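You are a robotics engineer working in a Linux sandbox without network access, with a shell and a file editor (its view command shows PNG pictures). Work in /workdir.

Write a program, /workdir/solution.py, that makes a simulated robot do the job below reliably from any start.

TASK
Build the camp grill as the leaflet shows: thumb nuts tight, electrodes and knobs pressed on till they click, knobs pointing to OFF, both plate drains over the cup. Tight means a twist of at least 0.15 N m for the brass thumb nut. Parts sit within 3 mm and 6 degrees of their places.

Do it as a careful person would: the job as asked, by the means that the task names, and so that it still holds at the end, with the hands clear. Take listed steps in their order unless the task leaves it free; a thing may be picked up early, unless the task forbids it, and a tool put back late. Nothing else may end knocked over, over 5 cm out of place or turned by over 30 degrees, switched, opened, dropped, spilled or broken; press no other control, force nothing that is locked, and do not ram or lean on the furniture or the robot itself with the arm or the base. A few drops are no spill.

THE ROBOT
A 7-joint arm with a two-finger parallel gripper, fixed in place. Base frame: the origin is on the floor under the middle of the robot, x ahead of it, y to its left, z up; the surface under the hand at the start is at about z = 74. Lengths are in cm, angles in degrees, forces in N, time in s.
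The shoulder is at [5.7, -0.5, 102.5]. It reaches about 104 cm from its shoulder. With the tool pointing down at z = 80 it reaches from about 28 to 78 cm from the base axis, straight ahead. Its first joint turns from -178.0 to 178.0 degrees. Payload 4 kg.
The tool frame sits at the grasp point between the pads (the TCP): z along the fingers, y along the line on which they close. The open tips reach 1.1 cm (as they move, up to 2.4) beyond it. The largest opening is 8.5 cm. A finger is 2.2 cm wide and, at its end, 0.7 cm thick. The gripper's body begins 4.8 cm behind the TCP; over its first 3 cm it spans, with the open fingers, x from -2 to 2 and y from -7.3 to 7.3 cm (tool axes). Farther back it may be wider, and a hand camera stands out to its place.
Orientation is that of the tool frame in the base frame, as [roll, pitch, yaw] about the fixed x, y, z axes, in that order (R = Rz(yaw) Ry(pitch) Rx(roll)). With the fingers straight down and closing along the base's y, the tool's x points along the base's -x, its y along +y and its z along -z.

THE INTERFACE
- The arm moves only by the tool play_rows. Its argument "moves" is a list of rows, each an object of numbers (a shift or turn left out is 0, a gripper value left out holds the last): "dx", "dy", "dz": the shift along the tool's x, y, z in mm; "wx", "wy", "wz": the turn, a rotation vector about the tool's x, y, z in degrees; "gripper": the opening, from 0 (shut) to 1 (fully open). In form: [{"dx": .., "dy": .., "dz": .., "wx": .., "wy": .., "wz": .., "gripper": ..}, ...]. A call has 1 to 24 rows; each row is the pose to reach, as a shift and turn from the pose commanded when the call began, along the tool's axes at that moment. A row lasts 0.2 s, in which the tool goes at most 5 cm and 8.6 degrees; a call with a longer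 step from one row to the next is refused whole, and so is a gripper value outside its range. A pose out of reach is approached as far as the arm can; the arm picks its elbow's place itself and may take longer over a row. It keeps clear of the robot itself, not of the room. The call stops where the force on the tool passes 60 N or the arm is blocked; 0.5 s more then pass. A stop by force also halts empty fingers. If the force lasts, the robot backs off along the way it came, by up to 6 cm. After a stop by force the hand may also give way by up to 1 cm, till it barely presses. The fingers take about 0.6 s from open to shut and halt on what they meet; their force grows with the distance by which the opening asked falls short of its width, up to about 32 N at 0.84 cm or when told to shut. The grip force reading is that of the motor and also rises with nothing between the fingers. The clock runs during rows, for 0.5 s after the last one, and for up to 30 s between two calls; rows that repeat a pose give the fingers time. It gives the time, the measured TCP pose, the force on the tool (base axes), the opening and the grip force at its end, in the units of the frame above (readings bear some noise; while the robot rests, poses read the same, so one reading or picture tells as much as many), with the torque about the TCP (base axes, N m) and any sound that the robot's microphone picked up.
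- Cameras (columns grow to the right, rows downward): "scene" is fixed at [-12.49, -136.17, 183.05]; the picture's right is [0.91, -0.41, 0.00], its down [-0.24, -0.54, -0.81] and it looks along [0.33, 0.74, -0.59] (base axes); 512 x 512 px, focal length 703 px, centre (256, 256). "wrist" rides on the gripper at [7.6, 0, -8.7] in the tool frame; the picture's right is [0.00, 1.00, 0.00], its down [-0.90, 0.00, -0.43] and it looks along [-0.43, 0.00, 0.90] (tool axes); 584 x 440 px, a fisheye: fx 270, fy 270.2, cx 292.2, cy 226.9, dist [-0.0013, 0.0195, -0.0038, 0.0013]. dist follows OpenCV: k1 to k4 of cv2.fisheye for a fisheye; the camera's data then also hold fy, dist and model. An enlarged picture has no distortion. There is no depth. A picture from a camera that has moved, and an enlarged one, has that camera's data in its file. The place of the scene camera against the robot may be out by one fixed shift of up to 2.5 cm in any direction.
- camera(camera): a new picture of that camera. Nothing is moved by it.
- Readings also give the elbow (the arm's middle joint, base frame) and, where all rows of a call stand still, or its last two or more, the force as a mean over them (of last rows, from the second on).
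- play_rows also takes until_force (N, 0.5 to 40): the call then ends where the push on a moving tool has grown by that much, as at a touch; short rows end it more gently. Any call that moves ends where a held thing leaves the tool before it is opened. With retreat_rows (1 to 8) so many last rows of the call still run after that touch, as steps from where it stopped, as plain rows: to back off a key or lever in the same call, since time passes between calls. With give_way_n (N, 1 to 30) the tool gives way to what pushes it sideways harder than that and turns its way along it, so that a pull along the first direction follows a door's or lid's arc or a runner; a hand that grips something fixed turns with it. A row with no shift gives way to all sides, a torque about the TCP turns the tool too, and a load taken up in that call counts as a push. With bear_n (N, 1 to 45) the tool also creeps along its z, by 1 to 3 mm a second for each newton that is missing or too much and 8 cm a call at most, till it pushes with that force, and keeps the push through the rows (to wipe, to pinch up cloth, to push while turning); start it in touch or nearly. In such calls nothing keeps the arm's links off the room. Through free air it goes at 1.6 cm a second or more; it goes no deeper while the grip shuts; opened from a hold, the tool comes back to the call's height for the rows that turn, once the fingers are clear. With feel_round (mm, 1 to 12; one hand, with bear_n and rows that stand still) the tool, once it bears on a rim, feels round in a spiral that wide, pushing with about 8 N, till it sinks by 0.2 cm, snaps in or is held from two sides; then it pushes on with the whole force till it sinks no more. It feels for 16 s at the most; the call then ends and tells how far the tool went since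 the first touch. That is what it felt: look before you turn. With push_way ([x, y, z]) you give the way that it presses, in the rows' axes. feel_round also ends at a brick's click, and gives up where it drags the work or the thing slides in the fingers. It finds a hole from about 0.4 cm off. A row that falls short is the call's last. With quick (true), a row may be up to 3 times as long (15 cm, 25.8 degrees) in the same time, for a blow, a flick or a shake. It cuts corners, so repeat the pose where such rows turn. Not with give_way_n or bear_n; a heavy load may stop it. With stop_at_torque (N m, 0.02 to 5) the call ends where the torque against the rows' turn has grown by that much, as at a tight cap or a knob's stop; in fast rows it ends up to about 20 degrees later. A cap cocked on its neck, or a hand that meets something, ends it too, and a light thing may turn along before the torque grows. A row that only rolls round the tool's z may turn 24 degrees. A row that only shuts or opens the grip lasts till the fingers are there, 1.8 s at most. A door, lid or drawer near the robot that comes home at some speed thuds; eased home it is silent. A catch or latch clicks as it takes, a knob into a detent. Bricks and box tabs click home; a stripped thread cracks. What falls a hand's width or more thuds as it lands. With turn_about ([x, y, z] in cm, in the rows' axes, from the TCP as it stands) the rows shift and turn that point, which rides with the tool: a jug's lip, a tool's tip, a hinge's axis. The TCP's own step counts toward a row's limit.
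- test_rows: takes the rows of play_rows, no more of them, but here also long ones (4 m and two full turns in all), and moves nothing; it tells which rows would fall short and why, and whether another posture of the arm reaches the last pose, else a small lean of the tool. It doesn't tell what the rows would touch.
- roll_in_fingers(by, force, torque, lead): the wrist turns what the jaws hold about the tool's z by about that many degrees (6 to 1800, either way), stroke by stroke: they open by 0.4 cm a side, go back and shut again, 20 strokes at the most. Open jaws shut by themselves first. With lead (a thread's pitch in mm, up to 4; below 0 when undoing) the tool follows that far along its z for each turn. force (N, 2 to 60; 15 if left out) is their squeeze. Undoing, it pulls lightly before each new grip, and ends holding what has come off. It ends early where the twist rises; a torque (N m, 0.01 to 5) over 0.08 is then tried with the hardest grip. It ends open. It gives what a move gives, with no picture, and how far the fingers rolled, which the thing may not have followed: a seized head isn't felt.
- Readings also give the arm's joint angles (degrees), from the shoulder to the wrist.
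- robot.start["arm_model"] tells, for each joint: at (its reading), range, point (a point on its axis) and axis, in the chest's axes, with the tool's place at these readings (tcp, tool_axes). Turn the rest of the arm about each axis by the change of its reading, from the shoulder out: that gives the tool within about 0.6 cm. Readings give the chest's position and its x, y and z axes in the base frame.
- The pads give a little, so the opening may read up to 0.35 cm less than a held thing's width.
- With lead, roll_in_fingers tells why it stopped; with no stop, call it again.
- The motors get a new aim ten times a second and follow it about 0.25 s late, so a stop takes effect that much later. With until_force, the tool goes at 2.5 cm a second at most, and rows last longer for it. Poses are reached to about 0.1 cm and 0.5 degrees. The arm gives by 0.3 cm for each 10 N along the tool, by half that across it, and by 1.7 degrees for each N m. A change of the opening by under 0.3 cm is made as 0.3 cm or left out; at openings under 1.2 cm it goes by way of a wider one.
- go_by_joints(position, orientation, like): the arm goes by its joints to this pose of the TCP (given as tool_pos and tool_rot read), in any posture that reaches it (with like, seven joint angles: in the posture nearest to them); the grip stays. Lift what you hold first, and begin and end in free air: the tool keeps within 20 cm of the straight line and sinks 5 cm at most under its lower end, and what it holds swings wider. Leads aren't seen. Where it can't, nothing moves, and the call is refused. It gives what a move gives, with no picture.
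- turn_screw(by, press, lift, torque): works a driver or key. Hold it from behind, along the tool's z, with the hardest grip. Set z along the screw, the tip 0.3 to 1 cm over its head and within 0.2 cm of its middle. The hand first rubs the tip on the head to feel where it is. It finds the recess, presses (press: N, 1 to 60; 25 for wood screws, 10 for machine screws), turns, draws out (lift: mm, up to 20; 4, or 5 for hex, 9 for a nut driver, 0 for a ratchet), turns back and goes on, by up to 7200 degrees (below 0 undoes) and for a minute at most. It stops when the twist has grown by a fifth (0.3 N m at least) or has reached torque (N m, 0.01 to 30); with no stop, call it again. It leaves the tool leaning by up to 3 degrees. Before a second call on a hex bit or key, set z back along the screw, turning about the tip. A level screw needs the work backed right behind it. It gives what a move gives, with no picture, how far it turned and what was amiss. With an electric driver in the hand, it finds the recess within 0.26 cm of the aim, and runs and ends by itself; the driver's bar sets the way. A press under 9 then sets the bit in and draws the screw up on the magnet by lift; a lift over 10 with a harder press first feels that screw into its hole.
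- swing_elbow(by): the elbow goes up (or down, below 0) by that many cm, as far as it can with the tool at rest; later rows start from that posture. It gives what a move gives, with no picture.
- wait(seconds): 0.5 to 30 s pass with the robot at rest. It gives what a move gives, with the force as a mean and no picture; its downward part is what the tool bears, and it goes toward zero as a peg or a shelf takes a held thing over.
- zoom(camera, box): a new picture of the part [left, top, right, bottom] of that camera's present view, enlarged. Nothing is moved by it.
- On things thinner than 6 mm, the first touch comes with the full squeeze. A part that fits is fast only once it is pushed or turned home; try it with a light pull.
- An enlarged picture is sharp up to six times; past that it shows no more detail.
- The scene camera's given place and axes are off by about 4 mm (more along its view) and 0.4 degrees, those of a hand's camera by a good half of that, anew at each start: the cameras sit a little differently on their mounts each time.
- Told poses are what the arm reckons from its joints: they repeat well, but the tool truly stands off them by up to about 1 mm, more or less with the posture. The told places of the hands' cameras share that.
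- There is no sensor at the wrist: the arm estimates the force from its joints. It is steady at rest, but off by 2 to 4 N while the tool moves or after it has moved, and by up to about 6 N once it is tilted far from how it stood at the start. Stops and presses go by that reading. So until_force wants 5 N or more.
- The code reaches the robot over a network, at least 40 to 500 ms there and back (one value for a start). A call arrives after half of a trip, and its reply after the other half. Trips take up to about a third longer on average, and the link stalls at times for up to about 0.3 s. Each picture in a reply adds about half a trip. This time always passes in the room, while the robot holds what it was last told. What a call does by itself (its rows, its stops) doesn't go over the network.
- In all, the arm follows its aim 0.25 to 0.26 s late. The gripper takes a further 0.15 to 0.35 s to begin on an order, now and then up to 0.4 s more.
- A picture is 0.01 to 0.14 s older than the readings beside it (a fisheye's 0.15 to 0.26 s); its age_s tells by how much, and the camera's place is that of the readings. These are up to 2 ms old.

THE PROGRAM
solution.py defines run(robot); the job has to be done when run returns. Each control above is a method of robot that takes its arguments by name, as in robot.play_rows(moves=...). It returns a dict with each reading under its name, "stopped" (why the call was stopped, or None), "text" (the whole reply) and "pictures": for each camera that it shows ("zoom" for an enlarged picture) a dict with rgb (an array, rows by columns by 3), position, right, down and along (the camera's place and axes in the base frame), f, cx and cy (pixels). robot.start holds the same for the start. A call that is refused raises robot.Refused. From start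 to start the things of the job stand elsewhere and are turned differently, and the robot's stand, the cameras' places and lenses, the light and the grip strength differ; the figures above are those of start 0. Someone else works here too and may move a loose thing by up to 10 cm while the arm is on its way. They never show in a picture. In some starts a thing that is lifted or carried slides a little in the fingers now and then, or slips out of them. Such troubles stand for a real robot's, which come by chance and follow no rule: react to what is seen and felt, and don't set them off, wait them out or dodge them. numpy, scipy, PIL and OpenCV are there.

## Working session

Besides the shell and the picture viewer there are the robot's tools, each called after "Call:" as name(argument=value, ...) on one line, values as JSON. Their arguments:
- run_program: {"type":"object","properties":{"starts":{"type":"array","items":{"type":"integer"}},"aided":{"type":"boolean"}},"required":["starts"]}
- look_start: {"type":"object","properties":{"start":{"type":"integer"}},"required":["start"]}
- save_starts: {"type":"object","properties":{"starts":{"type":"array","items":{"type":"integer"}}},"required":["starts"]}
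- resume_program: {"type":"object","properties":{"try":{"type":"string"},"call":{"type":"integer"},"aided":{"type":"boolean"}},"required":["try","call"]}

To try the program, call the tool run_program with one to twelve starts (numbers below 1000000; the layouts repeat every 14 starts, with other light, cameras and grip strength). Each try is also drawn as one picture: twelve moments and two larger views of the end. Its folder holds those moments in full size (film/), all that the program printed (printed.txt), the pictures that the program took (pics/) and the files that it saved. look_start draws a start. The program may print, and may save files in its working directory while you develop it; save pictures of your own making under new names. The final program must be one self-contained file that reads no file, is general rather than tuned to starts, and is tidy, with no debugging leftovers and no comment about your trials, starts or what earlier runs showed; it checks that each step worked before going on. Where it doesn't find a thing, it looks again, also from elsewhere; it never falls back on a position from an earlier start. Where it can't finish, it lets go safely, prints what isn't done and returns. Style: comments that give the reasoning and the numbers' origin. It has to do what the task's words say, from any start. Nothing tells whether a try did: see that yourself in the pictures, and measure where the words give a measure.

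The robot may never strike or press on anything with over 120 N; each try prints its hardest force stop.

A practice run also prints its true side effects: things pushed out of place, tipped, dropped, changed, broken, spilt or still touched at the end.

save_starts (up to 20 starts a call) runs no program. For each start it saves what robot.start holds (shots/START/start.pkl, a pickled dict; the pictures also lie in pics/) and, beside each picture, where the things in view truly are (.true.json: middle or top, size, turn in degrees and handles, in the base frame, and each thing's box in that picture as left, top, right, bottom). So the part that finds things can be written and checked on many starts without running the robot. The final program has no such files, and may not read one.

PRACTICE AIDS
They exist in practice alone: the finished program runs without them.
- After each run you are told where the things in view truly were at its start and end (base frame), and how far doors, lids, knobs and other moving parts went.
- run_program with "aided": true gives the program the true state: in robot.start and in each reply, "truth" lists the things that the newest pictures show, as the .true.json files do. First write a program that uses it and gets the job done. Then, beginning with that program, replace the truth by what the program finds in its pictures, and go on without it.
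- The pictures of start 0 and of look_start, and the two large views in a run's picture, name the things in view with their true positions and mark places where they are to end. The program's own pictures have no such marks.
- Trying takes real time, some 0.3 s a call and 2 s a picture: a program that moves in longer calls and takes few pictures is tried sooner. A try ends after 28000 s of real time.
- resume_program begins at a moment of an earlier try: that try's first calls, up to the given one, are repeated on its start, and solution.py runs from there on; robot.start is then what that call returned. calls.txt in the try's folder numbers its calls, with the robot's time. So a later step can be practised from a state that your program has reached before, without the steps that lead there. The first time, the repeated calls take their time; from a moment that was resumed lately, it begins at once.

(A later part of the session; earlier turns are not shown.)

Call:
run_program(starts=[14,16,18,20], aided=true)

```text
start 14: the program ran to its end; ended at 233 s after 100 calls; force stops 0; side effects: none; picture: runs/040_start14/film.png
truly, at the start (base frame, cm): green fire box middle [43.0, 5.0, 77.7], turned -90.0 degrees; burner tube middle [26.4, 6.8, 74.9], turned -11.0 degrees; heat tent middle [33.0, -16.9, 75.1], turned -78.0 degrees; flat cooking plate middle [55.4, 33.3, 75.3], turned -84.0 degrees; burner tube middle [38.5, 33.6, 75.5], turned -176.0 degrees; heat tent middle [42.9, -46.3, 75.1], turned -10.0 degrees; ribbed cooking plate middle [66.3, -34.7, 75.3], turned 45.0 degrees; side wind guard middle [49.2, 55.3, 78.6], turned -17.0 degrees; side wind guard middle [48.2, 51.9, 78.6], turned -17.0 degrees; back wind guard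 middle [47.2, 48.6, 78.6], turned -17.0 degrees; drip cup middle [30.3, 54.8, 75.8], turned 116.0 degrees; brass thumb nut middle [34.9, -24.5, 75.0], turned 135.0 degrees; spark electrode middle [45.1, -15.0, 74.6], turned -176.0 degrees; grey gas knob middle [28.0, -28.6, 75.4], turned -50.0 degrees; brass thumb nut middle [61.9, 4.7, 75.0], turned -63.0 degrees; spark electrode middle [59.9, -10.3, 74.6], turned -27.0 degrees
truly, at the end (base frame, cm): green fire box middle [43.0, 5.0, 77.7], turned -90.0 degrees; burner tube middle [26.4, 6.8, 74.9], turned -11.0 degrees; heat tent middle [33.0, -16.9, 75.1], turned -78.0 degrees; flat cooking plate middle [55.4, 33.3, 75.3], turned -84.0 degrees; burner tube middle [38.5, 33.6, 75.5], turned -176.0 degrees; heat tent middle [42.9, -46.3, 75.1], turned -10.0 degrees; ribbed cooking plate middle [66.3, -34.7, 75.3], turned 45.0 degrees; side wind guard middle [45.5, -11.2, 82.0], turned -180.0 degrees; side wind guard middle [45.5, 21.3, 82.0], turned 0.0 degrees; back wind guard middle [55.1, 5.0, 82.0], turned 90.0 degrees; drip cup middle [30.3, 54.8, 75.8], turned 116.0 degrees; brass thumb nut middle [34.9, -24.5, 75.0], turned 135.0 degrees; spark electrode middle [45.1, -15.0, 74.6], turned -176.0 degrees; grey gas knob middle [28.0, -28.6, 75.4], turned -50.0 degrees; brass thumb nut middle [61.9, 4.7, 75.0], turned -63.0 degrees; spark electrode middle [59.9, -10.3, 74.6], turned -27.0 degrees
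calls 100 real 241 cpu 41

start 16: the program ran to its end; ended at 1260 s after 442 calls; force stops 0; side effects: none; picture: runs/040_start16/film.png
truly, at the start (base frame, cm): green fire box middle [48.1, 9.2, 77.7], turned -87.0 degrees; burner tube middle [32.4, 37.8, 75.5], turned 172.0 degrees; heat tent middle [33.8, -17.6, 75.1], turned -120.0 degrees; flat cooking plate middle [53.7, 36.7, 75.3], turned -93.0 degrees; burner tube middle [37.4, 37.1, 75.5], turned 172.0 degrees; heat tent middle [36.6, -30.8, 75.1], turned -179.0 degrees; ribbed cooking plate middle [52.7, -20.1, 75.3], turned -94.0 degrees; side wind guard middle [47.5, 57.6, 78.6], turned 25.0 degrees; side wind guard middle [49.0, 54.5, 78.6], turned 25.0 degrees; back wind guard middle [50.5, 51.3, 78.6], turned 25.0 degrees; drip cup middle [34.0, 62.1, 75.8], turned 105.0 degrees; brass thumb nut middle [74.5, -16.5, 75.0], turned -91.0 degrees; spark electrode middle [77.7, -11.1, 74.6], turned 10.0 degrees; grey gas knob middle [56.5, -35.8, 75.4], turned -132.0 degrees; brass thumb nut middle [66.0, -38.3, 75.0], turned -32.0 degrees; spark electrode middle [29.4, -33.1, 74.6], turned 81.0 degrees
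truly, at the end (base frame, cm): green fire box middle [48.1, 9.2, 77.7], turned -87.0 degrees; burner tube middle [32.4, 37.8, 75.5], turned 172.0 degrees; heat tent middle [33.8, -17.6, 75.1], turned -120.0 degrees; flat cooking plate middle [53.8, 36.6, 75.3], turned -92.0 degrees; burner tube middle [37.4, 37.1, 75.5], turned 172.0 degrees; heat tent middle [36.6, -30.8, 75.1], turned -179.0 degrees; ribbed cooking plate middle [52.7, -20.1, 75.3], turned -94.0 degrees; side wind guard middle [46.7, 58.8, 78.6], turned 35.0 degrees; side wind guard middle [48.7, 55.9, 78.6], turned 35.0 degrees; back wind guard middle [77.0, 67.4, 74.1], turned -9.0 degrees; drip cup middle [34.0, 62.1, 75.8], turned 105.0 degrees; grey gas knob middle [56.5, -35.8, 75.4], turned -132.0 degrees; spark electrode middle [29.4, -33.1, 74.6], turned 81.0 degrees; grey gas knob middle [43.2, -45.5, 75.4], turned 10.0 degrees; guard block middle [48.9, 55.6, 75.0], turned -55.0 degrees; burner block middle [35.1, 39.0, 74.7], turned -98.0 degrees
[109] TROUBLE the back guard does not go into its place t 251.80 z 90.29 F (0.70
[233] TROUBLE the hand cannot get at the back guard t 614.00 z 79.71 F (-1.70 -0
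[337] TROUBLE the hand cannot get at the back guard t 942.80 z 81.57 F (-0.90 0.
[439] TROUBLE the hand cannot get at the back guard t 1253.50 z 79.55 F (-1.30 0
GAVE UP wind guards in their clips the hand cannot get at the back guard
calls 442 real 1272 cpu 343

start 18: the program ran to its end; ended at 236 s after 100 calls; force stops 0; side effects: none; picture: runs/040_start18/film.png
truly, at the start (base frame, cm): green fire box middle [43.0, 15.0, 77.7], turned -90.0 degrees; burner tube middle [29.0, 40.8, 75.5], turned 177.0 degrees; heat tent middle [45.1, -14.4, 75.1], turned -148.0 degrees; flat cooking plate middle [52.7, 44.5, 75.3], turned -94.0 degrees; burner tube middle [34.0, 40.5, 75.5], turned 177.0 degrees; heat tent middle [31.3, -15.1, 75.1], turned 117.0 degrees; ribbed cooking plate middle [69.2, -30.1, 75.3], turned 127.0 degrees; side wind guard middle [43.6, 63.6, 78.6], turned 7.0 degrees; side wind guard middle [44.0, 60.1, 78.6], turned 7.0 degrees; back wind guard middle [44.5, 56.6, 78.6], turned 7.0 degrees; drip cup middle [42.3, 71.1, 75.8], turned 158.0 degrees; brass thumb nut middle [32.5, -32.2, 75.0], turned -133.0 degrees; spark electrode middle [36.3, -5.7, 74.6], turned 97.0 degrees; grey gas knob middle [29.4, -25.4, 75.4], turned 29.0 degrees; brass thumb nut middle [53.0, -11.4, 75.0], turned -14.0 degrees; spark electrode middle [57.0, -4.8, 74.6], turned 129.0 degrees
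truly, at the end (base frame, cm): green fire box middle [43.0, 15.0, 77.7], turned -90.0 degrees; burner tube middle [29.0, 40.8, 75.5], turned 177.0 degrees; heat tent middle [45.1, -14.4, 75.1], turned -148.0 degrees; flat cooking plate middle [52.7, 44.5, 75.3], turned -94.0 degrees; burner tube middle [34.0, 40.5, 75.5], turned 177.0 degrees; heat tent middle [31.3, -15.1, 75.1], turned 117.0 degrees; ribbed cooking plate middle [69.2, -30.1, 75.3], turned 127.0 degrees; side wind guard middle [45.6, -1.1, 82.0], turned -180.0 degrees; side wind guard middle [45.4, 30.9, 82.0], turned 0.0 degrees; back wind guard middle [55.1, 15.0, 82.0], turned 90.0 degrees; drip cup middle [42.3, 71.1, 75.8], turned 158.0 degrees; brass thumb nut middle [32.5, -32.2, 75.0], turned -133.0 degrees; spark electrode middle [36.3, -5.7, 74.6], turned 97.0 degrees; grey gas knob middle [29.4, -25.4, 75.4], turned 29.0 degrees; brass thumb nut middle [53.0, -11.4, 75.0], turned -14.0 degrees; spark electrode middle [57.0, -4.8, 74.6], turned 129.0 degrees
calls 100 real 241 cpu 41

start 20: the program ran to its end; ended at 237 s after 97 calls; force stops 0; side effects: none; picture: runs/040_start20/film.png
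truly, at the start (base frame, cm): green fire box middle [48.6, -6.6, 77.7], turned -90.0 degrees; burner tube middle [72.0, 14.6, 74.9], turned 1.0 degrees; heat tent middle [41.4, -28.9, 75.1], turned -90.0 degrees; flat cooking plate middle [58.8, 19.7, 75.3], turned -93.0 degrees; burner tube middle [44.7, 20.0, 75.5], turned 180.0 degrees; heat tent middle [41.2, -35.5, 75.1], turned -90.0 degrees; ribbed cooking plate middle [70.9, -41.3, 75.3], turned -95.0 degrees; side wind guard middle [59.8, 38.4, 78.6], turned -5.0 degrees; side wind guard middle [59.5, 34.9, 78.6], turned -5.0 degrees; back wind guard middle [59.3, 31.4, 78.6], turned -5.0 degrees; drip cup middle [45.4, 44.8, 75.8], turned -128.0 degrees; brass thumb nut middle [58.8, -58.4, 75.0], turned -111.0 degrees; spark electrode middle [43.2, -42.0, 74.6], turned 95.0 degrees; grey gas knob middle [36.0, -42.5, 75.4], turned 76.0 degrees; brass thumb nut middle [55.4, -34.9, 75.0], turned -167.0 degrees; spark electrode middle [46.4, -54.6, 74.6], turned -79.0 degrees
truly, at the end (base frame, cm): green fire box middle [48.6, -6.6, 77.7], turned -90.0 degrees; burner tube middle [72.0, 14.6, 74.9], turned 1.0 degrees; heat tent middle [41.4, -28.9, 75.1], turned -90.0 degrees; flat cooking plate middle [58.8, 19.7, 75.3], turned -93.0 degrees; burner tube middle [44.7, 20.0, 75.5], turned 180.0 degrees; heat tent middle [41.2, -35.5, 75.1], turned -90.0 degrees; ribbed cooking plate middle [70.9, -41.3, 75.3], turned -95.0 degrees; side wind guard middle [51.1, -22.8, 82.0], turned 0.0 degrees; side wind guard middle [50.9, 9.3, 82.0], turned 0.0 degrees; back wind guard middle [60.5, -6.6, 82.0], turned -90.0 degrees; drip cup middle [45.4, 44.8, 75.8], turned -128.0 degrees; brass thumb nut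 middle [58.8, -58.4, 75.0], turned -111.0 degrees; spark electrode middle [43.2, -42.0, 74.6], turned 95.0 degrees; grey gas knob middle [36.0, -42.5, 75.4], turned 76.0 degrees; brass thumb nut middle [55.4, -34.9, 75.0], turned -167.0 degrees; spark electrode middle [46.4, -54.6, 74.6], turned -79.0 degrees
calls 97 real 235 cpu 38
```

```bash
cd /workdir && grep -h -E "TRUE|check" runs/040_start*/log.txt | cut -c1-170; sed -n '/== wind/,$p' runs/040_start16/log.txt | cut -c1-165 | head -90
```

```text
[52] check back guard (0.02 -0.24 0.06) (-0.60 -0.03 0.05) 0.85
[52]   TRUE ((back (0.00 12.10) 1)) meant ((0.00 -1.00 0.00) (0.00 0.00 1.00))
[74] check side guard (0.01 -0.11 0.07) (-4.24 0.09 -0.05) 0.84
[74]   TRUE ((side (-16.30 2.50) 4)) meant ((-1.00 -0.00 0.00) (0.00 0.00 1.00))
[99] check side guard (0.02 -0.00 0.02) (1.47 0.08 0.19) 0.81
[99]   TRUE ((side (16.20 2.50) 2)) meant ((-1.00 0.00 0.00) (0.00 0.00 1.00))
[51] check back guard (-0.05 -0.07 -0.00) (0.96 0.25 0.02) 0.90
[51]   TRUE ((back (0.00 12.10) 1)) meant ((0.00 -1.00 0.00) (0.00 0.00 1.00))
[73] check side guard (-0.10 -0.11 0.03) (0.47 0.34 0.07) 0.86
[73]   TRUE ((side (-15.90 2.40) 1)) meant ((-1.00 -0.00 0.00) (0.00 0.00 1.00))
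[99] check side guard (0.05 -0.07 0.03) (0.87 0.07 0.24) 0.87
[99]   TRUE ((side (16.10 2.60) 1)) meant ((-1.00 0.00 0.00) (0.00 0.00 1.00))
[51] check back guard (0.02 -0.13 0.07) (-0.27 -0.02 0.01) 0.89
[51]   TRUE ((back (0.00 11.90) 0)) meant ((0.00 1.00 0.00) (0.00 0.00 1.00))
[73] check side guard (0.04 -0.05 0.00) (0.83 0.09 -0.12) 0.80
[73]   TRUE ((side (-15.90 2.30) 1)) meant ((-1.00 -0.00 0.00) (0.00 0.00 1.00))
[96] check side guard (-0.01 -0.01 0.08) (0.85 0.01 0.07) 0.80
[96]   TRUE ((side (16.20 2.50) 1)) meant ((-1.00 0.00 0.00) (0.00 0.00 1.00))
[28] == wind guards in their clips 3
[28] take back guard (0) (49.06 67.86 83.01 0.00 0.00 -23.36) -> (10.50 54.99 86.41 0.00 0.00 83.09)
[32] fits (0.70) (1)
[32] inspect back guard (0.10 -0.13 0.01) (-3.08 -1.48 -0.20) 0.70
[34] down 0.04 (0.05 0.05 0.04)
[35] width 0.29 36.60
[41] in hand (0.14 0.09 0.39) (0.30 -2.31 -0.26) 0.76 0.00
[41] sight (-0.01 -0.00 0.08) 0.05 0.53
[42] aim (0 0) (0.02 0.01 3.27) (0.02 -0.41 0.30)
[43] landed -0.54 (0.01 -0.01) t 115.00 z 86.39 F (2.20 1.00 -1.30) Tz 0.00 w 0.32  
[46] in hand (-0.01 -0.01 0.01) (-0.06 -0.01 0.10) 0.71 0.00
[46] sight (0.01 -0.02 0.04) 0.03 0.52
[47] aim (0 0) (0.04 -0.04 3.21) (0.18 -0.06 -0.26)
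[48] landed -0.43 (0.02 -0.04) t 125.30 z 86.47 F (3.30 -0.60 0.70) Tz -0.03 w 0.32  
[51] in hand (-0.01 0.01 0.01) (-0.03 -0.01 -0.02) 0.72 0.00
[51] sight (0.03 -0.05 0.06) 0.03 0.54
[52] aim (0.00 0.12) (-0.03 -0.06 3.19) (0.09 -0.29 0.06)
[53] landed -0.54 (0.07 -0.02) t 135.60 z 86.39 F (2.50 0.80 -0.20) Tz -0.15 w 0.32  
[56] in hand (-0.01 0.02 0.03) (-0.04 -0.26 0.07) 0.71 0.00
[56] sight (-0.00 -0.04 0.07) 0.02 0.56
[57] aim (-0.00 -0.12) (0.03 0.03 3.16) (0.10 0.07 0.10)
[58] landed -0.49 (0.02 -0.00) t 145.80 z 86.49 F (1.60 0.70 -1.70) Tz 0.15 w 0.32  
[61] in hand (0.02 0.01 0.01) (-0.05 0.00 -0.05) 0.69 0.00
[61] sight (0.01 -0.02 0.09) 0.01 0.53
[62] aim (0.12 0.00) (-0.00 -0.00 3.22) (0.11 0.02 0.15)
[63] landed -0.55 (0.02 -0.05) t 155.90 z 86.46 F (1.30 -0.60 -1.40) Tz 0.02 w 0.32  
[66] in hand (0.01 -0.04 0.01) (-0.12 -0.01 -0.01) 0.66 0.00
[66] sight (-0.01 0.00 0.04) 0.02 0.55
[67] aim (-0.12 0.00) (0.06 -0.00 3.23) (0.01 -0.20 -0.36)
[68] landed -0.57 (0.04 -0.01) t 166.20 z 86.38 F (2.40 -1.00 -0.30) Tz -0.19 w 0.32  
[71] in hand (-0.04 0.02 0.01) (-0.04 -0.00 -0.08) 0.71 0.00
[71] sight (0.01 -0.02 0.08) 0.02 0.54
[72] aim (0.16 0.16) (0.03 -0.03 3.19) (-0.11 0.05 0.23)
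[73] landed -0.48 (-0.01 0.03) t 176.70 z 86.53 F (1.60 1.10 -0.80) Tz -0.10 w 0.32  
[76] in hand (0.01 -0.00 0.01) (-0.07 0.01 0.05) 0.65 0.00
[76] sight (0.01 -0.04 0.05) 0.03 0.54
[77] aim (0.00 0.22) (-0.00 -0.05 3.22) (-0.07 -0.31 -0.04)
[78] landed -0.47 (0.04 0.02) t 187.30 z 86.52 F (3.40 0.30 -0.60) Tz 0.03 w 0.32  
[81] in hand (-0.01 0.00 0.01) (-0.06 0.02 0.06) 0.65 0.00
[81] sight (0.04 -0.05 0.08) 0.04 0.53
[82] aim (-0.16 0.16) (-0.07 0.06 3.18) (-0.15 -0.27 -0.12)
[83] landed -0.51 (0.08 -0.02) t 197.80 z 86.53 F (1.40 0.20 0.60) Tz 0.11 w 0.32  
[86] in hand (0.05 0.02 0.01) (-0.01 -0.02 -0.08) 0.67 0.00
[86] sight (0.05 0.07 0.02) 0.05 0.55
[87] aim (-0.22 0.00) (0.04 -0.06 3.18) (0.22 -0.06 0.06)
[88] landed -0.53 (0.00 0.03) t 208.10 z 86.45 F (0.20 1.00 -1.40) Tz 0.01 w 0.32  
[91] in hand (-0.01 -0.02 0.02) (-0.09 -0.01 0.05) 0.64 0.00
[91] sight (-0.02 -0.00 0.06) 0.03 0.55
[92] aim (-0.16 -0.16) (0.00 0.03 3.22) (-0.01 0.24 0.04)
[93] landed -0.47 (-0.05 0.04) t 218.40 z 86.57 F (1.30 -0.10 -1.30) Tz 0.08 w 0.32  
[96] in hand (-0.01 0.01 0.02) (-0.05 -0.19 -0.06) 0.68 0.00
[96] sight (-0.02 0.01 0.05) 0.00 0.55
[97] aim (-0.00 -0.22) (0.00 0.04 3.18) (-0.19 -0.03 0.22)
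[98] landed -0.51 (-0.02 0.04) t 228.70 z 86.54 F (1.00 -0.10 -0.30) Tz -0.03 w 0.32  
[101] in hand (-0.02 -0.02 0.01) (-0.08 0.00 0.05) 0.69 0.00
[101] sight (-0.00 -0.00 0.05) 0.01 0.55
[102] aim (0.16 -0.16) (0.00 0.03 3.29) (-0.18 -0.11 0.16)
[103] landed -0.50 (-0.01 -0.00) t 239.10 z 86.56 F (1.00 1.00 -1.30) Tz -0.03 w 0.32  
[106] in hand (-0.01 -0.01 0.01) (-0.07 -0.00 -0.03) 0.67 0.00
[106] sight (-0.02 -0.04 -0.00) 0.02 0.54
[107] aim (0.22 -0.00) (-0.03 -0.03 3.18) (0.32 -0.05 0.17)
[108] landed -0.55 (0.03 0.01) t 249.60 z 86.46 F (1.80 -1.00 -0.50) Tz 0.09 w 0.32  
[109] TROUBLE the back guard does not go into its place t 251.80 z 90.29 F (0.70 -0.40 -1.70) Tz -0.26 w 0.32  
[116] in hand (-0.09 -0.05 0.00) (-0.09 -0.03 -0.01) 0.70 0.00
[125]   truth (((52.10 49.10 75.80) 75)) cpu 9.82
[125] wide back guard (50.51 51.83) 0.83 (52.02 49.13 75.91)
[125] wide back guard (50.51 51.83) 0.83 (52.02 49.13 75.91)
[125] wide back guard (50.51 51.83) 0.83 (52.02 49.13 75.91)
[125] wide back guard (50.51 51.83) 0.68 (52.02 49.13 75.92)
[125] wide back guard (50.51 51.83) 0.68 (52.02 49.13 75.92)
[125] wide back guard (50.51 51.83) 0.68 (52.02 49.13 75.92)
[125] wide back guard (50.51 51.83) 0.21 (55.14 41.54 74.60)
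[125] wide back guard (50.51 51.83) 0.21 (47.00 55.08 78.64)
[125] wide back guard (50.51 51.83) 0.20 (47.68 54.16 78.63)
[125] wide back guard (50.51 51.83) 0.18 (51.58 48.85 79.28)
[125] wide back guard (50.51 51.83) 0.17 (51.86 55.89 78.65)
[131]   truth (((52.10 49.10 75.80) 75)) cpu 4.88
[131] examine back guard 1.01 (52.02 49.13 75.90) (-0.01 -0.01 -0.01) tilt 74.96
[137]   truth (((52.10 49.10 75.80) 75)) cpu 5.03
[137] examine back guard 1.01 (52.01 49.13 75.87) (-0.01 0.00 -0.03) tilt 75.10
[141] drawn 0.00 (46.87 66.47 78.78 -0.00 -20.00 0.00) (12.00 0.00 0.00) (0.00 0.00 0.00) got (12.00 -0.08 -1.63) (0.00 0.00 0.00) t 326.30 z 76.94 F (-0.10 -0.30 0.
[148]   truth (((62.30 49.40 74.10) 90)) cpu 6.90
[148] examine back guard 0.86 (62.22 49.38 74.22) (4.21 0.29 -0.84) tilt 90.79
[152] drawn 0.00 (41.14 71.23 76.98 0.05 -20.00 90.14) (6.00 10.39 0.00) (0.00 0.00 0.00) got (6.09 10.28 -0.04) (0.02 0.28 -0.10) t 361.60 z 76.65 F (-1.00 -4.00 7.
[159]   truth (((68.40 59.70 74.10) 90)) cpu 6.23
[159] examine back guard 0.91 (68.28 59.72 74.15) (3.03 5.21 -0.04) tilt 90.88
[164] drawn 0.00 (43.79 84.72 76.95 0.00 -40.00 -120.00) (6.00 -10.39 0.00) (0.00 0.00 0.00) got (5.91 -10.09 -0.07) (0.12 0.25 0.27) t 400.80 z 76.63 F (-2.60 4.00 
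[172]   truth (((74.40 49.60 74.10) 90)) cpu 6.67
[172] examine back guard 0.97 (74.32 49.55 74.19) (3.09 -5.14 0.08) tilt 90.63
[176] drawn 0.00 (35.64 80.10 77.11 0.22 -40.00 30.31) (10.39 6.00 0.00) (0.00 0.00 0.00) got (10.43 5.92 -0.05) (0.14 -0.22 -0.01) t 438.00 z 76.80 F (-3.50 -2.00 6
```

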